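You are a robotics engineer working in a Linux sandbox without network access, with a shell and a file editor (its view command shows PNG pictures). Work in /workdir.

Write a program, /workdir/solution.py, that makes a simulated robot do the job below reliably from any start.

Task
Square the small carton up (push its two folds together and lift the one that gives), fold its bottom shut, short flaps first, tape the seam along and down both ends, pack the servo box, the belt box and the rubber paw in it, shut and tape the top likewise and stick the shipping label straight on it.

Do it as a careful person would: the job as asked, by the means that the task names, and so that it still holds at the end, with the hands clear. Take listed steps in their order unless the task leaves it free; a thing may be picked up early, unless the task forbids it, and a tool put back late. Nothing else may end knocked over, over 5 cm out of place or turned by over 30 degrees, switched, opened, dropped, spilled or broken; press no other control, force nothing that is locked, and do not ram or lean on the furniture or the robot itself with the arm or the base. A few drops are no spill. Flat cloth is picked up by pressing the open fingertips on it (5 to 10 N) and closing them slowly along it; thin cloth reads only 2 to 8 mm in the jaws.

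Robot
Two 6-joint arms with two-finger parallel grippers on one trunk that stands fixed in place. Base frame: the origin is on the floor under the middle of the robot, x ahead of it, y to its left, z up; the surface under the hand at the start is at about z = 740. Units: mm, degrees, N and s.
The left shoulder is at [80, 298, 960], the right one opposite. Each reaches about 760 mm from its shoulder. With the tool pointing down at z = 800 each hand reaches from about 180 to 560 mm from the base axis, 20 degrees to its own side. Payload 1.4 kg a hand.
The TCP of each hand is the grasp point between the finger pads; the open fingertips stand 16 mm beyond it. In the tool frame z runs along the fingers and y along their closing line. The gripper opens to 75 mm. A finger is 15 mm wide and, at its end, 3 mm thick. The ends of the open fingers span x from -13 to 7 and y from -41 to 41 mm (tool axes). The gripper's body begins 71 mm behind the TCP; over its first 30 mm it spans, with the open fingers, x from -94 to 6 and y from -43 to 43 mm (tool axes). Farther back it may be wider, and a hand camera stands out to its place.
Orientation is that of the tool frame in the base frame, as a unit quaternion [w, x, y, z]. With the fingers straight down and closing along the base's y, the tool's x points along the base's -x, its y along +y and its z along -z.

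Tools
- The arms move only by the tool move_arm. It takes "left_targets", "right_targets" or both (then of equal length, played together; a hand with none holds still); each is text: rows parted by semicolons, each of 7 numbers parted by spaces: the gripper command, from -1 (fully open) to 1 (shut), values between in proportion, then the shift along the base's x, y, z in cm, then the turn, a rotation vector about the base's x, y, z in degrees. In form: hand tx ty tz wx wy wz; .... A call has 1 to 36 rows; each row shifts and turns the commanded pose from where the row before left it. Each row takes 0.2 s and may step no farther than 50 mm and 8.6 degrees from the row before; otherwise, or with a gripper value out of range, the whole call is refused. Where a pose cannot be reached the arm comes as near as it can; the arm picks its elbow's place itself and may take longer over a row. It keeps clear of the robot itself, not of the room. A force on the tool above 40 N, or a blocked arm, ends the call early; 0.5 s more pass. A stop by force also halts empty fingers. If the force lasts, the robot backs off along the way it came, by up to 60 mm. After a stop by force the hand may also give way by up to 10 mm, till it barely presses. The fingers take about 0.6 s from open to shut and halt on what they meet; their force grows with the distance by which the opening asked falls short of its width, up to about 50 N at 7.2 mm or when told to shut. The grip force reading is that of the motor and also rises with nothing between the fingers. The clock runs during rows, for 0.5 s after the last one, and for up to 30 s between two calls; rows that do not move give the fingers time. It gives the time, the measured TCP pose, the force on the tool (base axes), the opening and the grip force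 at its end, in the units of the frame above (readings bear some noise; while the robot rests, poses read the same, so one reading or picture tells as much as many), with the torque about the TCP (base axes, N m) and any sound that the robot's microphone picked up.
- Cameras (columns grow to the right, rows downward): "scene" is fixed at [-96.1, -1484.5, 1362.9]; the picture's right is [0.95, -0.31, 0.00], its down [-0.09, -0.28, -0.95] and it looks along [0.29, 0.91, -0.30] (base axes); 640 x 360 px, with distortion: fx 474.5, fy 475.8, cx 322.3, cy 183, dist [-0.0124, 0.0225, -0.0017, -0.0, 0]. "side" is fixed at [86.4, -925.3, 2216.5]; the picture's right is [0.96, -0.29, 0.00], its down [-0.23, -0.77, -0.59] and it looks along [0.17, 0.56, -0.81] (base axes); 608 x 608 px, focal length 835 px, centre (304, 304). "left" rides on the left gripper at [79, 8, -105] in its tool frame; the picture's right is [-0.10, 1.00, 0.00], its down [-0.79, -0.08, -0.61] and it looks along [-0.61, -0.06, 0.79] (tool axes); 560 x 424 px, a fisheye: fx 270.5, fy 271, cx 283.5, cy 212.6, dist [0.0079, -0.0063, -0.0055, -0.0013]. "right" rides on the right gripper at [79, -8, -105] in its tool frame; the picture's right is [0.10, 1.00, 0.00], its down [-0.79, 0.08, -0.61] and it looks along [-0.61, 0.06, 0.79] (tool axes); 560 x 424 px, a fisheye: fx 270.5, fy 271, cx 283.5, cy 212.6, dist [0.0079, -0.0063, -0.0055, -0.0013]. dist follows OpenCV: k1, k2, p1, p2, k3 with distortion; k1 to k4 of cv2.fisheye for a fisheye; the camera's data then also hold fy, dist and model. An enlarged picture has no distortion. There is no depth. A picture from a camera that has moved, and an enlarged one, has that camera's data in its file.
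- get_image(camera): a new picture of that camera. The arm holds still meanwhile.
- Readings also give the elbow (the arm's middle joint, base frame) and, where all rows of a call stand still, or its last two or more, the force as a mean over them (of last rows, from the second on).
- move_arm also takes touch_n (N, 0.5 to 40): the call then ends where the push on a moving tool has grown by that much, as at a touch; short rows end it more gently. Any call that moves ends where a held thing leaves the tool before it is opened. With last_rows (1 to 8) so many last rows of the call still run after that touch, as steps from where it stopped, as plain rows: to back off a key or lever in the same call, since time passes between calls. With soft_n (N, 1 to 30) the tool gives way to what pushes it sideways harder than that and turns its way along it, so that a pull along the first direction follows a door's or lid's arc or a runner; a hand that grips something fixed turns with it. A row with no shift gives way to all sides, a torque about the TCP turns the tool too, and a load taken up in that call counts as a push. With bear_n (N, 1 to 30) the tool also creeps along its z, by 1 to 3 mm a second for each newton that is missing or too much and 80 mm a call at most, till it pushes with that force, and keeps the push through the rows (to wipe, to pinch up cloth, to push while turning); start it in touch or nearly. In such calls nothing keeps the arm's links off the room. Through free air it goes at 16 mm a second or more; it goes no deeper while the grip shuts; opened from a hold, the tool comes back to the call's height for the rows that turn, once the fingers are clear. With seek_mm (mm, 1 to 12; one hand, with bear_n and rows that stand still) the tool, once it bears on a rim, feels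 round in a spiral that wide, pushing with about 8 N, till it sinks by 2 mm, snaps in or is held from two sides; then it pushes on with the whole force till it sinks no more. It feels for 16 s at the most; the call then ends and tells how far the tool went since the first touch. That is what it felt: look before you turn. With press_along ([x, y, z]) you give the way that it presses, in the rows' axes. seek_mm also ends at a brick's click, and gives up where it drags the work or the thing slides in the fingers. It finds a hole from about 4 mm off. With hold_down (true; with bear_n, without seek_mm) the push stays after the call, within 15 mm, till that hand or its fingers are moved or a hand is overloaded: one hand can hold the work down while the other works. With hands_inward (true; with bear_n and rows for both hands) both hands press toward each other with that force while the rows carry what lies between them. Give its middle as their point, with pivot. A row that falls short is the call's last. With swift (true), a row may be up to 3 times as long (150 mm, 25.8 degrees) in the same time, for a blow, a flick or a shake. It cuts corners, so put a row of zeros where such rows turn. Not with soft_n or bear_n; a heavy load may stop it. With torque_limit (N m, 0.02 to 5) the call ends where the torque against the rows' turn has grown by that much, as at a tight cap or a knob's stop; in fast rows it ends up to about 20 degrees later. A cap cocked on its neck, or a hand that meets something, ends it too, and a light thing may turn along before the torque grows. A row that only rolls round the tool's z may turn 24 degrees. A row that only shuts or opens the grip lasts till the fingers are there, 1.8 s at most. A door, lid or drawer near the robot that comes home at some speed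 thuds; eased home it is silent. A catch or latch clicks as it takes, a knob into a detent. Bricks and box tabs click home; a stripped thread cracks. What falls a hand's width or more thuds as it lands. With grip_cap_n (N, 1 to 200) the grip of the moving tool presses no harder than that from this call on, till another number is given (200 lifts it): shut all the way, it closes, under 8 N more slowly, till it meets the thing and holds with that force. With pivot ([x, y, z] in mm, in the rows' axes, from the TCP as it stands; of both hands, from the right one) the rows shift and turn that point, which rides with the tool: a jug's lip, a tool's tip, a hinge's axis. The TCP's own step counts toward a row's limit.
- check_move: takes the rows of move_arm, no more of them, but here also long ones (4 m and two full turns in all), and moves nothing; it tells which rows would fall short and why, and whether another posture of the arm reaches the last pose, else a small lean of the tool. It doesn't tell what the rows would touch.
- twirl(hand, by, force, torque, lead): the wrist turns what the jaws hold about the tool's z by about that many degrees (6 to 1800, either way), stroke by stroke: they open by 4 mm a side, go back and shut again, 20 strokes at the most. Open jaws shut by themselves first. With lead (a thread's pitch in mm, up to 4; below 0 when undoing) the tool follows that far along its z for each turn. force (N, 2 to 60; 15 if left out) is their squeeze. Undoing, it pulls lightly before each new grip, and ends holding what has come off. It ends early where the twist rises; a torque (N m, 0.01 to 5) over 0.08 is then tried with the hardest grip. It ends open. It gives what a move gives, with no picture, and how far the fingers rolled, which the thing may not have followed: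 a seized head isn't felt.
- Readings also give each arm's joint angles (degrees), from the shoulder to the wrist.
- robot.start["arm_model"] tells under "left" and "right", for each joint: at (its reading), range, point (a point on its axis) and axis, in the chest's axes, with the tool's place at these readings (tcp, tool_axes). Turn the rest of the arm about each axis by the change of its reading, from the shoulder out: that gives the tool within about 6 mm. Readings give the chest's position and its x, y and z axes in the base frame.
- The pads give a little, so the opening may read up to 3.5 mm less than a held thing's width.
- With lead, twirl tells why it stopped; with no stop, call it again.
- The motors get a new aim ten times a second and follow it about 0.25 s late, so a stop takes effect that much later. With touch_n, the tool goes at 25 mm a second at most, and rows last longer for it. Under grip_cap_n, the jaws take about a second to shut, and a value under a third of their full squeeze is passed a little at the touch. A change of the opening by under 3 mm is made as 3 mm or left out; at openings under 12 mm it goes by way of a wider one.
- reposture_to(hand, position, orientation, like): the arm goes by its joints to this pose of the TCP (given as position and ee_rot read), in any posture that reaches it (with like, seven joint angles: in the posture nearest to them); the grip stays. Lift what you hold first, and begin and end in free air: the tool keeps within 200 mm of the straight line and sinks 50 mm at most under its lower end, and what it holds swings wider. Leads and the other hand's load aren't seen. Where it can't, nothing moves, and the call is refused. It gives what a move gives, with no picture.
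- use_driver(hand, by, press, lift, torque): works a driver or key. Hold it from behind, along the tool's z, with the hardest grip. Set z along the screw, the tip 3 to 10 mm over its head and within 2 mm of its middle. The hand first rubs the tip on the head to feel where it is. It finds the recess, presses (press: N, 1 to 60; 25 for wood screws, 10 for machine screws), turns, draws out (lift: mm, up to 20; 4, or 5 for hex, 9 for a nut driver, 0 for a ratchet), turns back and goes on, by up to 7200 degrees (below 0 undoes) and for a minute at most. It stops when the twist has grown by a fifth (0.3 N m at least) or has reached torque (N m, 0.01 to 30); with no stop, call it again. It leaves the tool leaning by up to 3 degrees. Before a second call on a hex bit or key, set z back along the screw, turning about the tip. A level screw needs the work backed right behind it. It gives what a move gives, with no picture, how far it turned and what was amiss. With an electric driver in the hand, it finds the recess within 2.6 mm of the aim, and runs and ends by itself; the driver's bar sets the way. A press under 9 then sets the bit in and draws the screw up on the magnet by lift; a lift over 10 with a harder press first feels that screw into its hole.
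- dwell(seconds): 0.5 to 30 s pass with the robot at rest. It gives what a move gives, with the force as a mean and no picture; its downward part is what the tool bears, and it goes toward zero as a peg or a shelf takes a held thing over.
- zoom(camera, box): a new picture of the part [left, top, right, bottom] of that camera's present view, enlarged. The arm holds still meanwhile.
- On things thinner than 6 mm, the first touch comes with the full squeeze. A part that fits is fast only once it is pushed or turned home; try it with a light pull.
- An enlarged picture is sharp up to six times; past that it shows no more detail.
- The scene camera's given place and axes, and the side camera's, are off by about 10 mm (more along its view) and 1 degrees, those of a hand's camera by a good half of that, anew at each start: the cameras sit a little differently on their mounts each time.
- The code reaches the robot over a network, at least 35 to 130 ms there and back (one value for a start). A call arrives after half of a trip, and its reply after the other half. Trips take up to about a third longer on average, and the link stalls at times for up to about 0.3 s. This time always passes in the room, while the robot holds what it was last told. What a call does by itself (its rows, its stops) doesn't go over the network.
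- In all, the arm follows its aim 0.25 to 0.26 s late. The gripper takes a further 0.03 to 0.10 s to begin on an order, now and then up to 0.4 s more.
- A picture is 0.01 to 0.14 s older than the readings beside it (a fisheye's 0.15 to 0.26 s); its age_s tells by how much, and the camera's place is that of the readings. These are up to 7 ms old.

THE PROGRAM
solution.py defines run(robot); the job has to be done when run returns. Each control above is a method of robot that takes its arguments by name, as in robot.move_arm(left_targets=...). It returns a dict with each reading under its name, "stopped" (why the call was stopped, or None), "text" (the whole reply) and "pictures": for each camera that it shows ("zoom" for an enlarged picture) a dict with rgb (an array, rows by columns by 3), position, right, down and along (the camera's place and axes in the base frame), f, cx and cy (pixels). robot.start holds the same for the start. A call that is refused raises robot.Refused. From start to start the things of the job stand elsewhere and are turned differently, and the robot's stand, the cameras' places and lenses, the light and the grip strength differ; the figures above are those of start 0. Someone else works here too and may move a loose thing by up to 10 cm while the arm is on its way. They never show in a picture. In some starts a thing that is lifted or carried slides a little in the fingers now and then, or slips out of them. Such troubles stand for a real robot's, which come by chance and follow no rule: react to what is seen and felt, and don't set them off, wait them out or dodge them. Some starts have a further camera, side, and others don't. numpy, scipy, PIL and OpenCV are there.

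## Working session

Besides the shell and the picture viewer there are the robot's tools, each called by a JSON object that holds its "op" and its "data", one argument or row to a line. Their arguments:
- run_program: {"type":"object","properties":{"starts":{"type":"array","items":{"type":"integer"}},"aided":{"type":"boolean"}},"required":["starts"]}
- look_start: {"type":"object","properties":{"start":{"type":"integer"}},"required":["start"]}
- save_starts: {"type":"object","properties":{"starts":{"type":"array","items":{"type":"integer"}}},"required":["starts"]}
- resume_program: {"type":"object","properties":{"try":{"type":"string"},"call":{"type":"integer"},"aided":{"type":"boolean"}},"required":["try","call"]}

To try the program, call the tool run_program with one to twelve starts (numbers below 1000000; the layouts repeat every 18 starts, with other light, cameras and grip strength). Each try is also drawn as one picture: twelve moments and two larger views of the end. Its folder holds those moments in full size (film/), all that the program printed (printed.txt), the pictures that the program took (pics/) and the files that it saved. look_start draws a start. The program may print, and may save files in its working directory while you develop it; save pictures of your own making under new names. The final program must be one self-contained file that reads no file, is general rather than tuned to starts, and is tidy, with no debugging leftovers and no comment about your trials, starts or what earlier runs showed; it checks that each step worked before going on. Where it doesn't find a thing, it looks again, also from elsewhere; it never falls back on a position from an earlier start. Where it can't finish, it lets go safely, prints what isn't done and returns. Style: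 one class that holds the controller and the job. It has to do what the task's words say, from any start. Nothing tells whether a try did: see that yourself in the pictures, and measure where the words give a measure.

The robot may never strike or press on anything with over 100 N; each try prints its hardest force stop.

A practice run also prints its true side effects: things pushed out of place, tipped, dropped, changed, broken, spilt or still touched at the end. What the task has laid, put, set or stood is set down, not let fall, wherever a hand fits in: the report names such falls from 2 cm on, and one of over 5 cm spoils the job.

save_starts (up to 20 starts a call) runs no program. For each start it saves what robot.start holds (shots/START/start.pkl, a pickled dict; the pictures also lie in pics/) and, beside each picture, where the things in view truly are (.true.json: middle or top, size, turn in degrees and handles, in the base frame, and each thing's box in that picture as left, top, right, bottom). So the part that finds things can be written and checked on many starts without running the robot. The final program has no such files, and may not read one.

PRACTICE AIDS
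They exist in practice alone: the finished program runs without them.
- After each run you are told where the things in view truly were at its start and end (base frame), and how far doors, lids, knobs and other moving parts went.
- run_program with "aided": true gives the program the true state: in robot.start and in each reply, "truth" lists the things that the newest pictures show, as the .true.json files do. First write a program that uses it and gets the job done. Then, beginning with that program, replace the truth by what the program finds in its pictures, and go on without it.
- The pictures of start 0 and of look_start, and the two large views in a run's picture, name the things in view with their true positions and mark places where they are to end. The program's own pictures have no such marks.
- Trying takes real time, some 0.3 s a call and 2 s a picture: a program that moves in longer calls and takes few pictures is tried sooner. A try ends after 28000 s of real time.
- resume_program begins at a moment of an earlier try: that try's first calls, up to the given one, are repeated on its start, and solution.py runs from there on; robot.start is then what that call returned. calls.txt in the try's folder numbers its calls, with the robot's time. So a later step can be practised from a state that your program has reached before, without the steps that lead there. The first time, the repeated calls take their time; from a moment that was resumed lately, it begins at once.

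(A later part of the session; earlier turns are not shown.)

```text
truly, at the end (base frame, mm): small carton middle [402.0, -134.0, 864.0], turned -31.0 degrees; servo box middle [502.0, 239.0, 764.0], turned 174.0 degrees; small carton inside top [441.0, -68.0, 906.0], turned -31.0 degrees; belt box middle [438.0, 167.0, 761.0], turned 169.0 degrees; rubber paw middle [399.0, 254.0, 764.0], turned -9.0 degrees; shipping label middle [602.0, 256.0, 815.0], turned -90.0 degrees; small carton front bottom flap middle [422.0, -101.0, 912.0], turned to 90.5 degrees (shut 90.0, open 0.0); small carton right bottom flap middle [508.0, -106.0, 903.0], turned to 97.9 degrees (shut 90.0, open 0.0); small carton left bottom flap middle [380.0, -32.0, 902.0], turned to 98.7 degrees (shut 90.0, open 0.0); small carton right wall middle [540.0, -127.0, 864.0], turned to 87.5 degrees (shut 90.0, open 0.0); small carton back bottom flap middle [467.0, -38.0, 912.0], turned to 90.5 degrees (shut 90.0, open 0.0); small carton front top flap middle [402.0, -133.0, 778.0], turned to 0.4 degrees (shut 90.0, open 0.0); small carton left wall middle [348.0, -12.0, 864.0], turned to 87.5 degrees (shut 90.0, open 0.0); small carton right top flap middle [540.0, -127.0, 782.0], turned to -0.0 degrees (shut 90.0, open 0.0); small carton back wall middle [486.0, -5.0, 864.0], turned to 92.5 degrees (shut 90.0, open 0.0); small carton left top flap middle [348.0, -12.0, 782.0], turned to 0.0 degrees (shut 90.0, open 0.0)
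truly, parts that move: small carton back bottom flap turns from 90 (shut) to 0 (open) degrees: 0 at the start, -14 to 90.5 on the way, 90.5 at the end; small carton front bottom flap turns from 90 (shut) to 0 (open) degrees: 0 at the start, -19.6 to 90.6 on the way, 90.5 at the end; small carton right bottom flap turns from 90 (shut) to 0 (open) degrees: -0 at the start, -1.7 to 168.8 on the way, 97.9 at the end; small carton left bottom flap turns from 90 (shut) to 0 (open) degrees: 0 at the start, 0 to 169.1 on the way, 98.7 at the end; small carton back wall turns from 90 (shut) to 0 (open) degrees: 178 at the start, 45 to 178 on the way, 92.5 at the end; small carton right wall turns from 90 (shut) to 0 (open) degrees: 2 at the start, 2 to 135 on the way, 87.5 at the end; small carton left wall turns from 90 (shut) to 0 (open) degrees: 2 at the start, 2 to 135 on the way, 87.5 at the end; small carton back top flap turns from 90 (shut) to 0 (open) degrees: 0 at the start, -0.7 to 2.2 on the way, 1.3 at the end
Could not tape the bottom: the right camera finds no place to look from. Not done: tape the bottom; tip the carton over; stand it on its bottom; turn it for packing; pack the servo box, the belt box and the rubber paw; turn the carton to shut its top; fold the short flaps of the top; fold the long flaps of the top; tape the top; put the tape gun back; stick the label on.

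start 22: the program ran to its end; ended at 326 s after 125 calls; force stops 0; side effects: none; picture: runs/068_start22/film.png
truly, at the start (base frame, mm): servo box middle [435.0, 254.0, 764.0], turned 94.0 degrees; small carton inside top [467.0, 46.0, 818.0], turned -93.0 degrees; belt box middle [352.0, 305.0, 761.0], turned 89.0 degrees; rubber paw middle [431.0, 358.0, 764.0], turned -89.0 degrees; shipping label middle [585.0, 303.0, 815.0], turned -91.0 degrees; small carton back bottom flap middle [416.0, -102.0, 751.0], turned to 0.0 degrees (shut 90.0, open 0.0); small carton right bottom flap middle [418.0, -137.0, 744.0], turned to -0.0 degrees (shut 90.0, open 0.0); small carton front bottom flap middle [423.0, 48.0, 742.0], turned to 0.0 degrees (shut 90.0, open 0.0); order board middle [396.0, 305.0, 744.0], turned 91.0 degrees; small carton left bottom flap middle [429.0, 83.0, 748.0], turned to 0.0 degrees (shut 90.0, open 0.0); small carton back wall middle [502.0, -106.0, 751.0], turned to 178.0 degrees (shut 90.0, open 0.0); small carton right wall middle [500.0, -141.0, 744.0], turned to 2.0 degrees (shut 90.0, open 0.0); small carton left wall middle [511.0, 79.0, 748.0], turned to 2.0 degrees (shut 90.0, open 0.0); small carton back top flap middle [588.0, -110.0, 751.0], turned to 0.0 degrees (shut 90.0, open 0.0); small carton right top flap middle [582.0, -145.0, 744.0], turned to -0.0 degrees (shut 90.0, open 0.0); small carton front top flap middle [595.0, 39.0, 742.0], turned to 0.0 degrees (shut 90.0, open 0.0)
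truly, at the end (base frame, mm): small carton middle [451.0, -29.0, 742.0], turned -76.0 degrees; servo box middle [435.0, 254.0, 764.0], turned 94.0 degrees; small carton inside top [410.0, -39.0, 818.0], turned -76.0 degrees; belt box middle [352.0, 305.0, 761.0], turned 89.0 degrees; rubber paw middle [431.0, 358.0, 764.0], turned -89.0 degrees; shipping label middle [585.0, 303.0, 815.0], turned -91.0 degrees; small carton back bottom flap middle [405.0, -196.0, 751.0], turned to 0.0 degrees (shut 90.0, open 0.0); small carton left bottom flap middle [362.0, -15.0, 748.0], turned to 0.0 degrees (shut 90.0, open 0.0); small carton right bottom flap middle [417.0, -229.0, 744.0], turned to 0.0 degrees (shut 90.0, open 0.0); small carton front bottom flap middle [367.0, -50.0, 742.0], turned to 0.1 degrees (shut 90.0, open 0.0); small carton left wall middle [442.0, 5.0, 748.0], turned to 2.0 degrees (shut 90.0, open 0.0); small carton back wall middle [488.0, -174.0, 751.0], turned to 178.0 degrees (shut 90.0, open 0.0); small carton right wall middle [497.0, -208.0, 744.0], turned to 2.0 degrees (shut 90.0, open 0.0); small carton left top flap middle [522.0, 26.0, 748.0], turned to 0.0 degrees (shut 90.0, open 0.0); small carton front top flap middle [535.0, -7.0, 742.0], turned to 0.0 degrees (shut 90.0, open 0.0); small carton back top flap middle [572.0, -153.0, 751.0], turned to -0.8 degrees (shut 90.0, open 0.0)
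truly, parts that move: small carton back bottom flap turns from 90 (shut) to 0 (open) degrees: 0 at the start, 0 to 0 on the way, 0 at the end; small carton right bottom flap turns from 90 (shut) to 0 (open) degrees: -0 at the start, -0 to -0 on the way, 0 at the end; small carton front bottom flap turns from 90 (shut) to 0 (open) degrees: 0 at the start, 0 to 0.1 on the way, 0.1 at the end; small carton left bottom flap turns from 90 (shut) to 0 (open) degrees: 0 at the start, 0 to 0 on the way, 0 at the end; small carton back wall turns from 90 (shut) to 0 (open) degrees: 178 at the start, 178 to 178 on the way, 178 at the end; small carton right wall turns from 90 (shut) to 0 (open) degrees: 2 at the start, 2 to 2 on the way, 2 at the end; small carton left wall turns from 90 (shut) to 0 (open) degrees: 2 at the start, 2 to 2 on the way, 2 at the end; small carton back top flap turns from 90 (shut) to 0 (open) degrees: 0 at the start, -0.8 to 0 on the way, -0.8 at the end
Could not lay the flat carton out: 6 tries did not do it. Not done: lay the flat carton out; square the carton up; stand it on its top; turn the carton to shut its bottom; fold the short flaps of the bottom; fold the long flaps of the bottom; tape the bottom; tip the carton over; stand it on its bottom; turn it for packing; pack the servo box, the belt box and the rubber paw; turn the carton to shut its top; fold the short flaps of the top; fold the long flaps of the top; tape the top; put the tape gun back; stick the label on.

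start 24: the program ran to its end; ended at 1791 s after 859 calls; force stops 0; side effects: none; picture: runs/068_start24/film.png
truly, at the start (base frame, mm): small carton middle [481.0, -59.0, 742.0], turned -98.0 degrees; servo box middle [397.0, 209.0, 764.0], turned 69.0 degrees; small carton inside top [439.0, -53.0, 818.0], turned -98.0 degrees; belt box middle [343.0, 290.0, 761.0], turned 64.0 degrees; rubber paw middle [437.0, 305.0, 764.0], turned -114.0 degrees; shipping label middle [577.0, 178.0, 815.0], turned -95.0 degrees; small carton front bottom flap middle [396.0, -47.0, 742.0], turned to 0.0 degrees (shut 90.0, open 0.0); small carton left bottom flap middle [404.0, -13.0, 748.0], turned to 0.0 degrees (shut 90.0, open 0.0); small carton back bottom flap middle [375.0, -196.0, 751.0], turned to 0.0 degrees (shut 90.0, open 0.0); order board middle [383.0, 272.0, 744.0], turned 66.0 degrees; small carton right bottom flap middle [374.0, -231.0, 744.0], turned to -0.0 degrees (shut 90.0, open 0.0); small carton left wall middle [486.0, -24.0, 748.0], turned to 2.0 degrees (shut 90.0, open 0.0); small carton back wall middle [461.0, -207.0, 751.0], turned to 178.0 degrees (shut 90.0, open 0.0); small carton right wall middle [456.0, -242.0, 744.0], turned to 2.0 degrees (shut 90.0, open 0.0); small carton left top flap middle [567.0, -35.0, 748.0], turned to 0.0 degrees (shut 90.0, open 0.0); small carton front top flap middle [567.0, -70.0, 742.0], turned to 0.0 degrees (shut 90.0, open 0.0)
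truly, at the end (base frame, mm): small carton middle [484.0, -13.0, 790.0], turned -49.0 degrees; servo box middle [424.0, -101.0, 762.0], turned -48.0 degrees; small carton inside top [427.0, -63.0, 748.0], turned -49.0 degrees; belt box middle [457.0, -44.0, 760.0], turned 131.0 degrees; rubber paw middle [391.0, -60.0, 763.0], turned 27.0 degrees; shipping label middle [407.0, -84.0, 840.0], turned -137.0 degrees; small carton left top flap middle [381.0, -9.0, 827.0], turned to 100.1 degrees (shut 90.0, open 0.0); small carton front top flap middle [456.0, -38.0, 838.0], turned to 90.5 degrees (shut 90.0, open 0.0); small carton back top flap middle [402.0, -94.0, 838.0], turned to 90.4 degrees (shut 90.0, open 0.0); small carton right top flap middle [477.0, -123.0, 828.0], turned to 100.0 degrees (shut 90.0, open 0.0); small carton left wall middle [355.0, 18.0, 790.0], turned to 87.4 degrees (shut 90.0, open 0.0); small carton back wall middle [373.0, -119.0, 790.0], turned to 92.6 degrees (shut 90.0, open 0.0); small carton right wall middle [503.0, -150.0, 790.0], turned to 87.4 degrees (shut 90.0, open 0.0); small carton left bottom flap middle [381.0, -9.0, 745.0], turned to 89.7 degrees (shut 90.0, open 0.0); small carton front bottom flap middle [456.0, -38.0, 742.0], turned to 90.0 degrees (shut 90.0, open 0.0); small carton back bottom flap middle [402.0, -94.0, 742.0], turned to 90.0 degrees (shut 90.0, open 0.0)
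truly, parts that move: small carton front bottom flap turns from 90 (shut) to 0 (open) degrees: 0 at the start, -19.8 to 90.6 on the way, 90 at the end; small carton left bottom flap turns from 90 (shut) to 0 (open) degrees: 0 at the start, 0 to 169 on the way, 89.7 at the end; small carton back bottom flap turns from 90 (shut) to 0 (open) degrees: 0 at the start, -13.6 to 90.6 on the way, 90 at the end; small carton right bottom flap turns from 90 (shut) to 0 (open) degrees: -0 at the start, -2.4 to 170.3 on the way, 89.7 at the end; small carton left wall turns from 90 (shut) to 0 (open) degrees: 2 at the start, 2 to 135 on the way, 87.4 at the end; small carton back wall turns from 90 (shut) to 0 (open) degrees: 178 at the start, 45 to 178 on the way, 92.6 at the end; small carton right wall turns from 90 (shut) to 0 (open) degrees: 2 at the start, 2 to 135 on the way, 87.4 at the end; small carton left top flap turns from 90 (shut) to 0 (open) degrees: 0 at the start, 0 to 169.2 on the way, 100.1 at the end
The carton is packed, taped and labelled.

start 25: the program ran to its end; ended at 1861 s after 894 calls; force stops 1, the hardest at 40 N; side effects: none; picture: runs/068_start25/film.png
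truly, at the start (base frame, mm): small carton middle [489.0, -31.0, 742.0], turned -83.0 degrees; servo box middle [396.0, 315.0, 764.0], turned -91.0 degrees; small carton inside top [447.0, -37.0, 818.0], turned -83.0 degrees; belt box middle [475.0, 258.0, 761.0], turned -96.0 degrees; rubber paw middle [391.0, 211.0, 764.0], turned 86.0 degrees; shipping label middle [657.0, 262.0, 815.0], turned -120.0 degrees; small carton left bottom flap middle [403.0, -7.0, 748.0], turned to 0.0 degrees (shut 90.0, open 0.0); small carton front bottom flap middle [404.0, -42.0, 742.0], turned to 0.0 degrees (shut 90.0, open 0.0); small carton back bottom flap middle [423.0, -191.0, 751.0], turned to 0.0 degrees (shut 90.0, open 0.0); small carton left wall middle [485.0, 4.0, 748.0], turned to 2.0 degrees (shut 90.0, open 0.0); small carton right bottom flap middle [431.0, -225.0, 744.0], turned to -0.0 degrees (shut 90.0, open 0.0); shop rag middle [133.0, 822.0, 961.0], its own corners [[244.0, 708.0, 961.0], [249.0, 926.0, 961.0], [29.0, 932.0, 961.0], [24.0, 714.0, 961.0]], 100% lying open; top tool chest drawer middle [-50.0, 667.0, 872.0], slid to 0.0 (shut 0.0, open 375.0); small carton back wall middle [508.0, -180.0, 751.0], turned to 178.0 degrees (shut 90.0, open 0.0); small carton right wall middle [513.0, -215.0, 744.0], turned to 2.0 degrees (shut 90.0, open 0.0); small carton left top flap middle [566.0, 14.0, 748.0], turned to 0.0 degrees (shut 90.0, open 0.0)
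truly, at the end (base frame, mm): small carton middle [484.0, -20.0, 790.0], turned -47.0 degrees; servo box middle [422.0, -109.0, 762.0], turned 134.0 degrees; small carton inside top [428.0, -72.0, 748.0], turned -47.0 degrees; belt box middle [457.0, -55.0, 760.0], turned 129.0 degrees; rubber paw middle [384.0, -69.0, 764.0], turned -78.0 degrees; shipping label middle [645.0, 265.0, 815.0], turned -126.0 degrees; small carton back top flap middle [404.0, -103.0, 838.0], turned to 90.4 degrees (shut 90.0, open 0.0); small carton back wall middle [376.0, -129.0, 790.0], turned to 92.5 degrees (shut 90.0, open 0.0); small carton right top flap middle [479.0, -130.0, 829.0], turned to 98.1 degrees (shut 90.0, open 0.0); small carton front top flap middle [456.0, -46.0, 838.0], turned to 90.5 degrees (shut 90.0, open 0.0); small carton left top flap middle [381.0, -19.0, 828.0], turned to 98.7 degrees (shut 90.0, open 0.0); small carton right wall middle [506.0, -157.0, 790.0], turned to 87.5 degrees (shut 90.0, open 0.0); label feeder middle [677.0, 249.0, 777.0], turned -119.0 degrees; small carton back bottom flap middle [404.0, -103.0, 742.0], turned to 90.0 degrees (shut 90.0, open 0.0); small carton left wall middle [354.0, 8.0, 790.0], turned to 87.5 degrees (shut 90.0, open 0.0); small carton left bottom flap middle [381.0, -19.0, 745.0], turned to 89.7 degrees (shut 90.0, open 0.0)
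truly, parts that move: small carton left bottom flap turns from 90 (shut) to 0 (open) degrees: 0 at the start, 0 to 169.2 on the way, 89.7 at the end; small carton front bottom flap turns from 90 (shut) to 0 (open) degrees: 0 at the start, -19.6 to 90.6 on the way, 90 at the end; small carton back bottom flap turns from 90 (shut) to 0 (open) degrees: 0 at the start, -12.6 to 90.5 on the way, 90 at the end; small carton left wall turns from 90 (shut) to 0 (open) degrees: 2 at the start, 2 to 135 on the way, 87.5 at the end; small carton right bottom flap turns from 90 (shut) to 0 (open) degrees: -0 at the start, -1.9 to 169.8 on the way, 89.7 at the end; top tool chest drawer slides from 0 (shut) to 375 (open) mm: 0 at the start, 0 to 0 on the way, 0 at the end; small carton back wall turns from 90 (shut) to 0 (open) degrees: 178 at the start, 45 to 178 on the way, 92.5 at the end; small carton right wall turns from 90 (shut) to 0 (open) degrees: 2 at the start, 2 to 135 on the way, 87.5 at the end
the servo box is not in the jaws; looking again
the label is not in the jaws; looking again
the label is not in the jaws; looking again
a move ended early: stopped in row 1 (left hand): the force on the tool passed its limit at 40 N (the readings are from after the stop); the commanded pose is now the measured one; looking again
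Could not stick the label on: 3 tries did not do it. Not done: stick the label on.

start 26: the program ran to its end; ended at 803 s after 330 calls; force stops 0; side effects: none; picture: runs/068_start26/film.png
truly, at the start (base frame, mm): small carton middle [513.0, -3.0, 742.0], turned -103.0 degrees; servo box middle [461.0, 274.0, 764.0], turned 78.0 degrees; small carton inside top [472.0, 6.0, 818.0], turned -103.0 degrees; belt box middle [395.0, 345.0, 761.0], turned 73.0 degrees; rubber paw middle [486.0, 375.0, 764.0], turned -105.0 degrees; shipping label middle [642.0, 326.0, 815.0], turned -92.0 degrees; small carton back bottom flap middle [395.0, -130.0, 751.0], turned to 0.0 degrees (shut 90.0, open 0.0); order board middle [438.0, 334.0, 744.0], turned 75.0 degrees; small carton front bottom flap middle [429.0, 16.0, 742.0], turned to 0.0 degrees (shut 90.0, open 0.0); small carton right bottom flap middle [390.0, -165.0, 744.0], turned to -0.0 degrees (shut 90.0, open 0.0); small carton left bottom flap middle [441.0, 50.0, 748.0], turned to 0.0 degrees (shut 90.0, open 0.0); small carton back wall middle [479.0, -149.0, 751.0], turned to 178.0 degrees (shut 90.0, open 0.0); small carton right wall middle [471.0, -184.0, 744.0], turned to 2.0 degrees (shut 90.0, open 0.0); small carton left wall middle [521.0, 31.0, 748.0], turned to 2.0 degrees (shut 90.0, open 0.0); small carton back top flap middle [563.0, -169.0, 751.0], turned to 0.0 degrees (shut 90.0, open 0.0); small carton right top flap middle [551.0, -202.0, 744.0], turned to -0.0 degrees (shut 90.0, open 0.0)
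truly, at the end (base frame, mm): small carton middle [285.0, -304.0, 864.0], turned -25.0 degrees; servo box middle [461.0, 274.0, 764.0], turned 78.0 degrees; small carton inside top [318.0, -235.0, 906.0], turned -25.0 degrees; belt box middle [395.0, 345.0, 761.0], turned 73.0 degrees; rubber paw middle [486.0, 375.0, 764.0], turned -105.0 degrees; shipping label middle [642.0, 326.0, 815.0], turned -92.0 degrees; small carton front bottom flap middle [273.0, -329.0, 939.0], turned to -46.0 degrees (shut 90.0, open 0.0); small carton back bottom flap middle [356.0, -169.0, 950.0], turned to 1.5 degrees (shut 90.0, open 0.0); small carton left bottom flap middle [253.0, -206.0, 901.0], turned to 101.4 degrees (shut 90.0, open 0.0); small carton left wall middle [220.0, -188.0, 864.0], turned to 87.4 degrees (shut 90.0, open 0.0); small carton right bottom flap middle [389.0, -267.0, 901.0], turned to 101.5 degrees (shut 90.0, open 0.0); small carton back wall middle [357.0, -168.0, 864.0], turned to 92.6 degrees (shut 90.0, open 0.0); small carton right wall middle [422.0, -284.0, 864.0], turned to 87.4 degrees (shut 90.0, open 0.0); small carton front top flap middle [285.0, -303.0, 778.0], turned to 1.8 degrees (shut 90.0, open 0.0); small carton left top flap middle [220.0, -188.0, 782.0], turned to 0.0 degrees (shut 90.0, open 0.0); small carton back top flap middle [357.0, -168.0, 778.0], turned to -0.2 degrees (shut 90.0, open 0.0)
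truly, parts that move: small carton back bottom flap turns from 90 (shut) to 0 (open) degrees: 0 at the start, -5 to 3.4 on the way, 1.5 at the end; small carton front bottom flap turns from 90 (shut) to 0 (open) degrees: 0 at the start, -81.9 to 11.6 on the way, -46 at the end; small carton right bottom flap turns from 90 (shut) to 0 (open) degrees: -0 at the start, -2.8 to 172 on the way, 101.5 at the end; small carton left bottom flap turns from 90 (shut) to 0 (open) degrees: 0 at the start, 0 to 168.8 on the way, 101.4 at the end; small carton back wall turns from 90 (shut) to 0 (open) degrees: 178 at the start, 45 to 178 on the way, 92.6 at the end; small carton right wall turns from 90 (shut) to 0 (open) degrees: 2 at the start, 2 to 135 on the way, 87.4 at the end; small carton left wall turns from 90 (shut) to 0 (open) degrees: 2 at the start, 2 to 135 on the way, 87.4 at the end; small carton back top flap turns from 90 (shut) to 0 (open) degrees: 0 at the start, -0.2 to 2.9 on the way, -0.2 at the end
Could not fold the long flaps of the bottom: 3 tries did not do it. Not done: fold the long flaps of the bottom; tape the bottom; tip the carton over; stand it on its bottom; turn it for packing; pack the servo box, the belt box and the rubber paw; turn the carton to shut its top; fold the short flaps of the top; fold the long flaps of the top; tape the top; put the tape gun back; stick the label on.

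start 27: the program ran to its end; ended at 1812 s after 889 calls; force stops 0; side effects: none; picture: runs/068_start27/film.png
truly, at the start (base frame, mm): small carton middle [492.0, 29.0, 742.0], turned -93.0 degrees; servo box middle [386.0, 305.0, 764.0], turned -6.0 degrees; small carton inside top [450.0, 30.0, 818.0], turned -93.0 degrees; belt box middle [450.0, 377.0, 761.0], turned -11.0 degrees; rubber paw middle [489.0, 290.0, 764.0], turned 171.0 degrees; shipping label middle [634.0, 329.0, 815.0], turned -93.0 degrees; small carton back bottom flap middle [399.0, -117.0, 751.0], turned to 0.0 degrees (shut 90.0, open 0.0); small carton front bottom flap middle [406.0, 32.0, 742.0], turned to 0.0 degrees (shut 90.0, open 0.0); small carton left bottom flap middle [411.0, 67.0, 748.0], turned to 0.0 degrees (shut 90.0, open 0.0); small carton right bottom flap middle [401.0, -153.0, 744.0], turned to -0.0 degrees (shut 90.0, open 0.0); order board middle [443.0, 334.0, 744.0], turned -9.0 degrees; small carton back wall middle [485.0, -121.0, 751.0], turned to 178.0 degrees (shut 90.0, open 0.0); small carton left wall middle [493.0, 64.0, 748.0], turned to 2.0 degrees (shut 90.0, open 0.0); small carton right wall middle [484.0, -156.0, 744.0], turned to 2.0 degrees (shut 90.0, open 0.0); small carton back top flap middle [571.0, -125.0, 751.0], turned to 0.0 degrees (shut 90.0, open 0.0); small carton front top flap middle [578.0, 25.0, 742.0], turned to 0.0 degrees (shut 90.0, open 0.0)
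truly, at the end (base frame, mm): small carton middle [487.0, -6.0, 790.0], turned -48.0 degrees; servo box middle [425.0, -92.0, 762.0], turned 135.0 degrees; small carton inside top [430.0, -58.0, 748.0], turned -48.0 degrees; belt box middle [457.0, -38.0, 760.0], turned 129.0 degrees; rubber paw middle [390.0, -49.0, 763.0], turned -57.0 degrees; shipping label middle [412.0, -79.0, 840.0], turned -136.0 degrees; small carton back top flap middle [405.0, -89.0, 838.0], turned to 90.3 degrees (shut 90.0, open 0.0); small carton left top flap middle [383.0, -4.0, 828.0], turned to 98.6 degrees (shut 90.0, open 0.0); small carton front top flap middle [458.0, -32.0, 838.0], turned to 90.4 degrees (shut 90.0, open 0.0); small carton right top flap middle [480.0, -116.0, 829.0], turned to 97.6 degrees (shut 90.0, open 0.0); small carton back wall middle [377.0, -114.0, 790.0], turned to 92.6 degrees (shut 90.0, open 0.0); small carton left wall middle [357.0, 23.0, 790.0], turned to 87.4 degrees (shut 90.0, open 0.0); small carton right wall middle [507.0, -143.0, 790.0], turned to 87.4 degrees (shut 90.0, open 0.0); small carton left bottom flap middle [384.0, -5.0, 745.0], turned to 89.7 degrees (shut 90.0, open 0.0); small carton back bottom flap middle [405.0, -89.0, 742.0], turned to 90.0 degrees (shut 90.0, open 0.0); small carton front bottom flap middle [458.0, -32.0, 742.0], turned to 90.0 degrees (shut 90.0, open 0.0)
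truly, parts that move: small carton back bottom flap turns from 90 (shut) to 0 (open) degrees: 0 at the start, -14.3 to 90.6 on the way, 90 at the end; small carton front bottom flap turns from 90 (shut) to 0 (open) degrees: 0 at the start, -19.2 to 90.5 on the way, 90 at the end; small carton left bottom flap turns from 90 (shut) to 0 (open) degrees: 0 at the start, 0 to 169.7 on the way, 89.7 at the end; small carton right bottom flap turns from 90 (shut) to 0 (open) degrees: -0 at the start, -1.3 to 170.3 on the way, 89.7 at the end; small carton back wall turns from 90 (shut) to 0 (open) degrees: 178 at the start, 45 to 178 on the way, 92.6 at the end; small carton left wall turns from 90 (shut) to 0 (open) degrees: 2 at the start, 2 to 135 on the way, 87.4 at the end; small carton right wall turns from 90 (shut) to 0 (open) degrees: 2 at the start, 2 to 135 on the way, 87.4 at the end; small carton back top flap turns from 90 (shut) to 0 (open) degrees: 0 at the start, -18.5 to 90.5 on the way, 90.3 at the end
The carton is packed, taped and labelled.

start 28: the program ran to its end; ended at 2023 s after 992 calls; force stops 0; side effects: none; picture: runs/068_start28/film.png
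truly, at the start (base frame, mm): small carton middle [418.0, -88.0, 742.0], turned -109.0 degrees; servo box middle [379.0, 203.0, 764.0], turned -173.0 degrees; small carton inside top [378.0, -75.0, 818.0], turned -109.0 degrees; belt box middle [332.0, 118.0, 761.0], turned -178.0 degrees; rubber paw middle [275.0, 194.0, 764.0], turned 4.0 degrees; shipping label middle [532.0, 199.0, 815.0], turned -113.0 degrees; small carton left bottom flap middle [351.0, -29.0, 748.0], turned to 0.0 degrees (shut 90.0, open 0.0); small carton front bottom flap middle [336.0, -61.0, 742.0], turned to 0.0 degrees (shut 90.0, open 0.0); small carton back bottom flap middle [289.0, -203.0, 751.0], turned to 0.0 degrees (shut 90.0, open 0.0); small carton left wall middle [430.0, -55.0, 748.0], turned to 2.0 degrees (shut 90.0, open 0.0); small carton right bottom flap middle [281.0, -237.0, 744.0], turned to -0.0 degrees (shut 90.0, open 0.0); small carton back wall middle [371.0, -230.0, 751.0], turned to 178.0 degrees (shut 90.0, open 0.0); order board middle [329.0, 161.0, 744.0], turned -176.0 degrees; small carton right wall middle [360.0, -264.0, 744.0], turned to 2.0 degrees (shut 90.0, open 0.0); small carton left top flap middle [508.0, -81.0, 748.0], turned to 0.0 degrees (shut 90.0, open 0.0); small carton front top flap middle [500.0, -115.0, 742.0], turned to 0.0 degrees (shut 90.0, open 0.0)
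truly, at the end (base frame, mm): small carton middle [497.0, -106.0, 790.0], turned -44.0 degrees; servo box middle [426.0, -181.0, 759.0], turned -42.0 degrees; small carton inside top [444.0, -161.0, 748.0], turned -44.0 degrees; belt box middle [425.0, -91.0, 760.0], turned -42.0 degrees; rubber paw middle [367.0, -120.0, 764.0], turned 91.0 degrees; shipping label middle [532.0, 199.0, 815.0], turned -113.0 degrees; small carton back top flap middle [417.0, -199.0, 861.0], turned to 52.7 degrees (shut 90.0, open 0.0); small carton front top flap middle [479.0, -125.0, 866.0], turned to 42.4 degrees (shut 90.0, open 0.0); small carton left top flap middle [394.0, -111.0, 828.0], turned to 99.0 degrees (shut 90.0, open 0.0); small carton left wall middle [366.0, -86.0, 790.0], turned to 87.4 degrees (shut 90.0, open 0.0); small carton back wall middle [396.0, -221.0, 790.0], turned to 92.6 degrees (shut 90.0, open 0.0); small carton right top flap middle [499.0, -216.0, 830.0], turned to 96.5 degrees (shut 90.0, open 0.0); small carton left bottom flap middle [394.0, -112.0, 745.0], turned to 89.7 degrees (shut 90.0, open 0.0); small carton right wall middle [527.0, -241.0, 790.0], turned to 87.4 degrees (shut 90.0, open 0.0); small carton back bottom flap middle [422.0, -194.0, 742.0], turned to 90.0 degrees (shut 90.0, open 0.0); small carton front bottom flap middle [471.0, -134.0, 742.0], turned to 90.0 degrees (shut 90.0, open 0.0)
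truly, parts that move: small carton left bottom flap turns from 90 (shut) to 0 (open) degrees: 0 at the start, 0 to 169.4 on the way, 89.7 at the end; small carton front bottom flap turns from 90 (shut) to 0 (open) degrees: 0 at the start, -20.1 to 90.5 on the way, 90 at the end; small carton back bottom flap turns from 90 (shut) to 0 (open) degrees: 0 at the start, -13 to 90.5 on the way, 90 at the end; small carton left wall turns from 90 (shut) to 0 (open) degrees: 2 at the start, 2 to 135.1 on the way, 87.4 at the end; small carton right bottom flap turns from 90 (shut) to 0 (open) degrees: -0 at the start, -1.6 to 169 on the way, 89.7 at the end; small carton back wall turns from 90 (shut) to 0 (open) degrees: 178 at the start, 45 to 178 on the way, 92.6 at the end; small carton right wall turns from 90 (shut) to 0 (open) degrees: 2 at the start, 2 to 135.1 on the way, 87.4 at the end; small carton left top flap turns from 90 (shut) to 0 (open) degrees: 0 at the start, 0 to 169.3 on the way, 99 at the end
a move ended early: the right hand has lost what it held; looking again
the tape gun is not to be seen; looking again
3 tries did not do it; looking again
the right hand cannot reach [ 611. -619.  872.]; looking again
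the right hand cannot reach [ 611. -619.  872.]; looking again
a move ended early: stopped in row 2 (left hand): the arm was blocked (hand on something outside); the commanded pose is now the measured one; looking again
the right hand cannot reach [ 611. -619.  872.]; looking again
the right hand cannot reach [ 611. -619.  872.]; looking again
a move ended early: stopped in row 3 (left hand): the arm was blocked; the commanded pose is now the measured one; looking again
Could not tape the top: 5 tries did not do it. Not done: tape the top; put the tape gun back; stick the label on.

start 29: the program ran to its end; ended at 1230 s after 578 calls; force stops 0; side effects: none; picture: runs/068_start29/film.png
truly, at the start (base frame, mm): small carton middle [446.0, -114.0, 742.0], turned -115.0 degrees; servo box middle [414.0, 139.0, 764.0], turned 98.0 degrees; small carton inside top [408.0, -96.0, 818.0], turned -115.0 degrees; belt box middle [328.0, 183.0, 761.0], turned 93.0 degrees; rubber paw middle [403.0, 242.0, 764.0], turned -85.0 degrees; shipping label middle [560.0, 187.0, 815.0], turned -85.0 degrees; order board middle [372.0, 187.0, 744.0], turned 95.0 degrees; small carton front bottom flap middle [368.0, -77.0, 742.0], turned to 0.0 degrees (shut 90.0, open 0.0); small carton left bottom flap middle [387.0, -47.0, 748.0], turned to 0.0 degrees (shut 90.0, open 0.0); small carton back bottom flap middle [304.0, -213.0, 751.0], turned to 0.0 degrees (shut 90.0, open 0.0); small carton left wall middle [461.0, -82.0, 748.0], turned to 2.0 degrees (shut 90.0, open 0.0); small carton right bottom flap middle [292.0, -246.0, 744.0], turned to -0.0 degrees (shut 90.0, open 0.0); small carton back wall middle [382.0, -250.0, 751.0], turned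 to 178.0 degrees (shut 90.0, open 0.0); small carton right wall middle [367.0, -282.0, 744.0], turned to 2.0 degrees (shut 90.0, open 0.0); small carton front top flap middle [524.0, -151.0, 742.0], turned to 0.0 degrees (shut 90.0, open 0.0); label feeder middle [586.0, 190.0, 777.0], turned -85.0 degrees
truly, at the end (base frame, mm): small carton middle [496.0, -107.0, 864.0], turned -9.0 degrees; servo box middle [414.0, 139.0, 764.0], turned 98.0 degrees; small carton inside top [509.0, -31.0, 906.0], turned -9.0 degrees; belt box middle [328.0, 183.0, 761.0], turned 93.0 degrees; rubber paw middle [403.0, 242.0, 764.0], turned -85.0 degrees; shipping label middle [560.0, 187.0, 815.0], turned -85.0 degrees; red tape gun middle [365.0, -607.0, 769.0], turned 14.0 degrees; order board middle [372.0, 187.0, 744.0], turned 95.0 degrees; label feeder middle [586.0, 190.0, 777.0], turned -85.0 degrees; teal t-shirt middle [639.0, 430.0, 772.0], its own corners (two of the hem, then the upper outer ends) [[554.0, 415.0, 742.0], [631.0, 434.0, 741.0], [687.0, 331.0, 741.0], [582.0, 503.0, 741.0]], the middle of its top edge [728.0, 402.0, 742.0], 20% lying open; small carton back wall middle [526.0, 44.0, 864.0], turned to 92.2 degrees (shut 90.0, open 0.0); small carton left wall middle [401.0, -14.0, 864.0], turned to 87.8 degrees (shut 90.0, open 0.0); small carton back bottom flap middle [520.0, 6.0, 912.0], turned to 90.3 degrees (shut 90.0, open 0.0); small carton left bottom flap middle [438.0, -21.0, 902.0], turned to 99.1 degrees (shut 90.0, open 0.0); small carton back top flap middle [526.0, 43.0, 778.0], turned to 1.4 degrees (shut 90.0, open 0.0); small carton left top flap middle [401.0, -14.0, 782.0], turned to 0.0 degrees (shut 90.0, open 0.0)
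truly, parts that move: small carton front bottom flap turns from 90 (shut) to 0 (open) degrees: 0 at the start, -21 to 90.6 on the way, 90.6 at the end; small carton left bottom flap turns from 90 (shut) to 0 (open) degrees: 0 at the start, 0 to 169.5 on the way, 99.1 at the end; small carton back bottom flap turns from 90 (shut) to 0 (open) degrees: 0 at the start, -13.7 to 90.5 on the way, 90.3 at the end; small carton left wall turns from 90 (shut) to 0 (open) degrees: 2 at the start, 2 to 135 on the way, 87.8 at the end; small carton right bottom flap turns from 90 (shut) to 0 (open) degrees: -0 at the start, -2.8 to 169.2 on the way, 98 at the end; small carton back wall turns from 90 (shut) to 0 (open) degrees: 178 at the start, 45 to 178 on the way, 92.2 at the end; small carton right wall turns from 90 (shut) to 0 (open) degrees: 2 at the start, 2 to 135.1 on the way, 87.8 at the end; small carton front top flap turns from 90 (shut) to 0 (open) degrees: 0 at the start, -1.7 to 3.4 on the way, -1.6 at the end
a move ended early: out of reach; looking again
while letting go: a move ended early: out of reach
while letting go: a move ended early: out of reach
while letting go: a move ended early: out of reach
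Could not tape the bottom: a move ended early: out of reach. Not done: tape the bottom; tip the carton over; stand it on its bottom; turn it for packing; pack the servo box, the belt box and the rubber paw; turn the carton to shut its top; fold the short flaps of the top; fold the long flaps of the top; tape the top; put the tape gun back; stick the label on.
while letting go: a move ended early: out of reach

start 30: the program ran to its end; ended at 1270 s after 558 calls; force stops 0; side effects: none; picture: runs/068_start30/film.png
truly, at the start (base frame, mm): servo box middle [426.0, 325.0, 764.0], turned -92.0 degrees; small carton inside top [462.0, -74.0, 818.0], turned -90.0 degrees; belt box middle [503.0, 267.0, 761.0], turned -97.0 degrees; rubber paw middle [419.0, 222.0, 764.0], turned 85.0 degrees; shipping label middle [645.0, 190.0, 815.0], turned -92.0 degrees; order board middle [459.0, 270.0, 744.0], turned -95.0 degrees; small carton left bottom flap middle [422.0, -39.0, 748.0], turned to 0.0 degrees (shut 90.0, open 0.0); small carton front bottom flap middle [418.0, -74.0, 742.0], turned to 0.0 degrees (shut 90.0, open 0.0); small carton back bottom flap middle [417.0, -224.0, 751.0], turned to 0.0 degrees (shut 90.0, open 0.0); small carton left wall middle [504.0, -39.0, 748.0], turned to 2.0 degrees (shut 90.0, open 0.0); small carton right bottom flap middle [421.0, -259.0, 744.0], turned to -0.0 degrees (shut 90.0, open 0.0); small carton back wall middle [504.0, -224.0, 751.0], turned to 178.0 degrees (shut 90.0, open 0.0); small carton left top flap middle [587.0, -39.0, 748.0], turned to 0.0 degrees (shut 90.0, open 0.0); small carton right wall middle [504.0, -259.0, 744.0], turned to 2.0 degrees (shut 90.0, open 0.0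); small carton front top flap middle [590.0, -74.0, 742.0], turned to 0.0 degrees (shut 90.0, open 0.0); label feeder middle [671.0, 189.0, 777.0], turned -92.0 degrees
truly, at the end (base frame, mm): small carton middle [550.0, -92.0, 864.0], turned 7.0 degrees; servo box middle [426.0, 325.0, 764.0], turned -92.0 degrees; small carton inside top [541.0, -16.0, 906.0], turned 7.0 degrees; belt box middle [503.0, 267.0, 761.0], turned -97.0 degrees; rubber paw middle [419.0, 222.0, 764.0], turned 85.0 degrees; shipping label middle [645.0, 190.0, 815.0], turned -92.0 degrees; small carton left bottom flap middle [470.0, -26.0, 902.0], turned to 98.8 degrees (shut 90.0, open 0.0); small carton back bottom flap middle [542.0, 23.0, 912.0], turned to 90.5 degrees (shut 90.0, open 0.0); small carton left wall middle [433.0, -30.0, 864.0], turned to 87.7 degrees (shut 90.0, open 0.0); small carton front bottom flap middle [546.0, -54.0, 912.0], turned to 90.5 degrees (shut 90.0, open 0.0); small carton back wall middle [537.0, 61.0, 864.0], turned to 92.3 degrees (shut 90.0, open 0.0); small carton right bottom flap middle [617.0, -5.0, 903.0], turned to 97.2 degrees (shut 90.0, open 0.0); small carton left top flap middle [433.0, -30.0, 782.0], turned to 0.0 degrees (shut 90.0, open 0.0); small carton back top flap middle [537.0, 60.0, 778.0], turned to 1.0 degrees (shut 90.0, open 0.0); small carton right wall middle [655.0, -2.0, 864.0], turned to 87.7 degrees (shut 90.0, open 0.0); small carton front top flap middle [550.0, -92.0, 778.0], turned to -0.1 degrees (shut 90.0, open 0.0)
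truly, parts that move: small carton left bottom flap turns from 90 (shut) to 0 (open) degrees: 0 at the start, 0 to 169.5 on the way, 98.8 at the end; small carton front bottom flap turns from 90 (shut) to 0 (open) degrees: 0 at the start, -18.7 to 90.6 on the way, 90.5 at the end; small carton back bottom flap turns from 90 (shut) to 0 (open) degrees: 0 at the start, -11.7 to 90.5 on the way, 90.5 at the end; small carton left wall turns from 90 (shut) to 0 (open) degrees: 2 at the start, 2 to 135 on the way, 87.7 at the end; small carton right bottom flap turns from 90 (shut) to 0 (open) degrees: -0 at the start, -1.3 to 167.7 on the way, 97.2 at the end; small carton back wall turns from 90 (shut) to 0 (open) degrees: 178 at the start, 45 to 178 on the way, 92.3 at the end; small carton left top flap turns from 90 (shut) to 0 (open) degrees: 0 at the start, 0 to 0 on the way, 0 at the end; small carton right wall turns from 90 (shut) to 0 (open) degrees: 2 at the start, 2 to 135 on the way, 87.7 at the end
the tape does not take hold; looking again
the left hand cannot reach [404. -25. 999.]; looking again
the left hand cannot reach [404. -23. 998.]; looking again
the left hand cannot reach [402. -32. 963.]; looking again
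3 tries did not do it; looking again
Could not tape the bottom: the right camera finds no place to look from. Not done: tape the bottom; tip the carton over; stand it on its bottom; turn it for packing; pack the servo box, the belt box and the rubber paw; turn the carton to shut its top; fold the short flaps of the top; fold the long flaps of the top; tape the top; put the tape gun back; stick the label on.

start 31: the program ran to its end; ended at 1545 s after 767 calls; force stops 0; side effects: none; picture: runs/068_start31/film.png
truly, at the start (base frame, mm): small carton middle [450.0, -66.0, 742.0], turned -80.0 degrees; servo box middle [404.0, 185.0, 764.0], turned 78.0 degrees; small carton inside top [408.0, -73.0, 818.0], turned -80.0 degrees; belt box middle [338.0, 256.0, 761.0], turned 73.0 degrees; rubber paw middle [429.0, 286.0, 764.0], turned -105.0 degrees; shipping label middle [559.0, 215.0, 815.0], turned -64.0 degrees; order board middle [381.0, 245.0, 744.0], turned 75.0 degrees; small carton left bottom flap middle [363.0, -45.0, 748.0], turned to 0.0 degrees (shut 90.0, open 0.0); small carton front bottom flap middle [365.0, -81.0, 742.0], turned to 0.0 degrees (shut 90.0, open 0.0); small carton back bottom flap middle [391.0, -228.0, 751.0], turned to 0.0 degrees (shut 90.0, open 0.0); small carton left wall middle [444.0, -31.0, 748.0], turned to 2.0 degrees (shut 90.0, open 0.0); small carton right bottom flap middle [401.0, -262.0, 744.0], turned to -0.0 degrees (shut 90.0, open 0.0); small carton back wall middle [476.0, -214.0, 751.0], turned to 178.0 degrees (shut 90.0, open 0.0); label feeder middle [582.0, 226.0, 777.0], turned -64.0 degrees; small carton left top flap middle [525.0, -17.0, 748.0], turned to 0.0 degrees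 (shut 90.0, open 0.0); small carton right wall middle [482.0, -248.0, 744.0], turned to 2.0 degrees (shut 90.0, open 0.0)
truly, at the end (base frame, mm): small carton middle [570.0, 22.0, 790.0], turned -34.0 degrees; servo box middle [546.0, -38.0, 761.0], turned 146.0 degrees; small carton inside top [528.0, -42.0, 748.0], turned -34.0 degrees; belt box middle [563.0, 1.0, 760.0], turned 146.0 degrees; rubber paw middle [501.0, -8.0, 764.0], turned 24.0 degrees; shipping label middle [559.0, 215.0, 815.0], turned -64.0 degrees; small carton back top flap middle [512.0, -77.0, 838.0], turned to 90.1 degrees (shut 90.0, open 0.0); small carton left top flap middle [470.0, -1.0, 828.0], turned to 99.3 degrees (shut 90.0, open 0.0); label feeder middle [582.0, 226.0, 777.0], turned -64.0 degrees; small carton front top flap middle [549.0, -10.0, 838.0], turned to 90.5 degrees (shut 90.0, open 0.0); small carton back wall middle [491.0, -109.0, 790.0], turned to 92.6 degrees (shut 90.0, open 0.0); small carton left wall middle [437.0, 18.0, 790.0], turned to 87.4 degrees (shut 90.0, open 0.0); order board middle [381.0, 245.0, 744.0], turned 75.0 degrees; small carton right top flap middle [592.0, -86.0, 830.0], turned to 95.9 degrees (shut 90.0, open 0.0); small carton left bottom flap middle [470.0, -2.0, 746.0], turned to 89.7 degrees (shut 90.0, open 0.0); small carton back bottom flap middle [512.0, -78.0, 742.0], turned to 89.9 degrees (shut 90.0, open 0.0)
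truly, parts that move: small carton left bottom flap turns from 90 (shut) to 0 (open) degrees: 0 at the start, 0 to 170 on the way, 89.7 at the end; small carton front bottom flap turns from 90 (shut) to 0 (open) degrees: 0 at the start, -20.3 to 90.6 on the way, 89.9 at the end; small carton back bottom flap turns from 90 (shut) to 0 (open) degrees: 0 at the start, -13.9 to 90.5 on the way, 89.9 at the end; small carton left wall turns from 90 (shut) to 0 (open) degrees: 2 at the start, 2 to 135 on the way, 87.4 at the end; small carton right bottom flap turns from 90 (shut) to 0 (open) degrees: -0 at the start, -0.6 to 170.3 on the way, 89.7 at the end; small carton back wall turns from 90 (shut) to 0 (open) degrees: 178 at the start, 45 to 178 on the way, 92.6 at the end; small carton left top flap turns from 90 (shut) to 0 (open) degrees: 0 at the start, 0 to 167.8 on the way, 99.3 at the end; small carton right wall turns from 90 (shut) to 0 (open) degrees: 2 at the start, 2 to 135 on the way, 87.4 at the end
the label is not in the jaws; looking again
the label is not in the jaws; looking again
a move ended early: stopped in row 1 (left hand): the arm was blocked (hand on something outside); the commanded pose is now the measured one; looking again
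Could not stick the label on: 3 tries did not do it. Not done: stick the label on.
```

```bash
cd /workdir; for s in 20 22; do grep -A12 "== 2" runs/068_start$s/notes.txt | cut -c1-150; grep bench runs/068_start$s/notes.txt; done; cat t1.py
```

```text
== 2 lay the flat carton out call 61 t 167.9 cpu 30
72   carton 0.26 guess 398 -187 -119 2 0 0 0 0 fit 408 -176 -127 2 0 0 0 0 true 435 -94 -179 2 0 -0 0 0 z 742 0.5s
83   carton 0.26 guess 445 -160 -78 2 0 0 0 0 fit 434 -167 -89 2 0 0 0 0 true 435 -94 -179 2 0 -0 0 0 z 742 0.7s
93   carton 0.28 guess 445 -160 -78 2 0 0 0 0 fit 443 -164 -87 2 0 0 0 0 true 435 -94 -179 2 0 0 0 0 z 742 0.7s
103   carton 0.27 guess 445 -160 -78 2 0 0 0 0 fit 444 -164 -86 2 0 0 0 0 true 435 -94 -179 2 0 0 0 0 z 742 0.7s
113   carton 0.26 guess 445 -160 -78 2 0 0 0 0 fit 443 -163 -85 2 0 0 0 0 true 435 -94 -179 2 0 0 0 0 z 742 0.6s
123   carton 0.28 guess 445 -160 -78 2 0 0 0 0 fit 445 -163 -84 2 0 0 0 0 true 435 -94 -179 2 0 0 0 0 z 742 0.6s
Traceback (most recent call last):
  File "solution.py", line 1919, in go
    try: return step()
                ~~~~^^
  File "solution.py", line 1353, in lay_out
    self.insist(lambda: self.sheet_cost(vec(*self.carton[:3])) < self.sheet_cost(self.sheet_way()[-1]) + 40,
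bench [ 430. -115.] gun [ 474.9 -448.9   -1.4] carton 435 -83 -177
== 2 lay the flat carton out call 61 t 171.3 cpu 32
72   carton 0.30 guess 450 -120 -78 2 0 0 0 0 fit 466 -114 -78 2 0 0 0 0 true 470 -94 -76 2 0 0 0 0 z 742 0.6s
82   carton 0.30 guess 450 -120 -78 2 0 0 0 0 fit 465 -119 -78 2 0 0 0 0 true 471 -98 -75 2 0 0 0 0 z 742 0.7s
92   carton 0.30 guess 450 -120 -78 2 0 0 0 0 fit 463 -121 -78 2 0 0 0 0 true 469 -100 -75 2 0 0 0 0 z 742 0.7s
102   carton 0.29 guess 450 -120 -78 2 0 0 0 0 fit 464 -121 -78 2 0 0 0 0 true 470 -100 -75 2 0 0 0 0 z 742 0.7s
112   carton 0.28 guess 450 -120 -78 2 0 0 0 0 fit 463 -121 -78 2 0 0 0 0 true 468 -101 -76 2 0 0 0 0 z 742 0.5s
122   carton 0.30 guess 450 -120 -78 2 0 0 0 0 fit 465 -123 -78 2 0 0 0 0 true 469 -103 -76 2 0 0 0 0 z 742 0.6s
Traceback (most recent call last):
  File "solution.py", line 1919, in go
    try: return step()
                ~~~~^^
  File "solution.py", line 1353, in lay_out
    self.insist(lambda: self.sheet_cost(vec(*self.carton[:3])) < self.sheet_cost(self.sheet_way()[-1]) + 40,
bench [430. -70.] gun [ 525.9 -387.4    6.4] carton 505 -55 -95
exec(open('/workdir/off.py').read())
def plan(r):
    V=[v for v in load_views(r) if v.tag.startswith('survey')][:18]; P=blank(); S=loadall(rundir(r)+'/survey.pk')[0]; t=time.time()
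    P.take_stock(V,S['points']); t1=time.time(); way_=P.sheet_way(); t2=time.time(); park=P.parking_place()
    T=truths(V); print(r,'gun',P.gun,T['red tape gun']['centre'],T['red tape gun']['yaw'],'carton',vec(*P.carton[:3]),T['small carton']['yaw'],'bench',P.bench,on_map(P.free_room,P.bench),on_map(P.edge_room,P.bench),'flat',way_[-1],'room',P.sheet_room(way_).min().round(),'park',park,'t',round(t1-t),round(t2-t1,1),round(time.time()-t2,1))
    k=3; im=np.dstack([np.where(P.edge_room>0,160,60)]*3).astype(np.uint8); im[P.free_room<0]=(0,0,200); im=cv2.resize(im[::-1,::-1],None,fx=k,fy=k,interpolation=0)
    px=lambda p:np.round(stack(MAP_Y[-1]-p[...,1],MAP_X[-1]-p[...,0])/5*k+1).astype(int)
    for pl,c in [(vec(*P.carton[:3]),(0,255,255))]+[(w,(100,100,100)) for w in way_[3:-1:4]]+[(way_[-1],(0,255,0))]: cv2.polylines(im,[px(spread_over(pl,vec([-185,-124,0],[185,-124,0],[185,124,0],[-185,124,0])))],True,c,1)
    for pl,c in ((P.gun,(0,255,255)),(park,(0,255,0))):
        for p,rr in zip(spread_over(pl,GUN_SPHERES[:,:3]),GUN_SPHERES[:,3]): cv2.circle(im,tuple(px(p).tolist()),int(rr/5*k),c,1)
    cv2.circle(im,tuple(px(P.bench).tolist()),int(138/5*k),(255,0,0),1)
    L=P.leaflet; ends=[at(L,s*L.half[0],0,50) for s in (-1,1)]; ends=[e+L.R[:,1]*(TABLE-e[2])/L.R[2,1] for e in ends]; cv2.polylines(im,[px(np.array(ends))],False,(255,255,255),2)
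    cv2.putText(im,os.path.basename(rundir(r)),(3,16),0,0.6,(0,255,255),2)
    return im
if __name__=='__main__': mont([plan(r) for r in sys.argv[1:]],'v/a.png',min(3,len(sys.argv)-1),768 if len(sys.argv)<4 else 520,None) 
```

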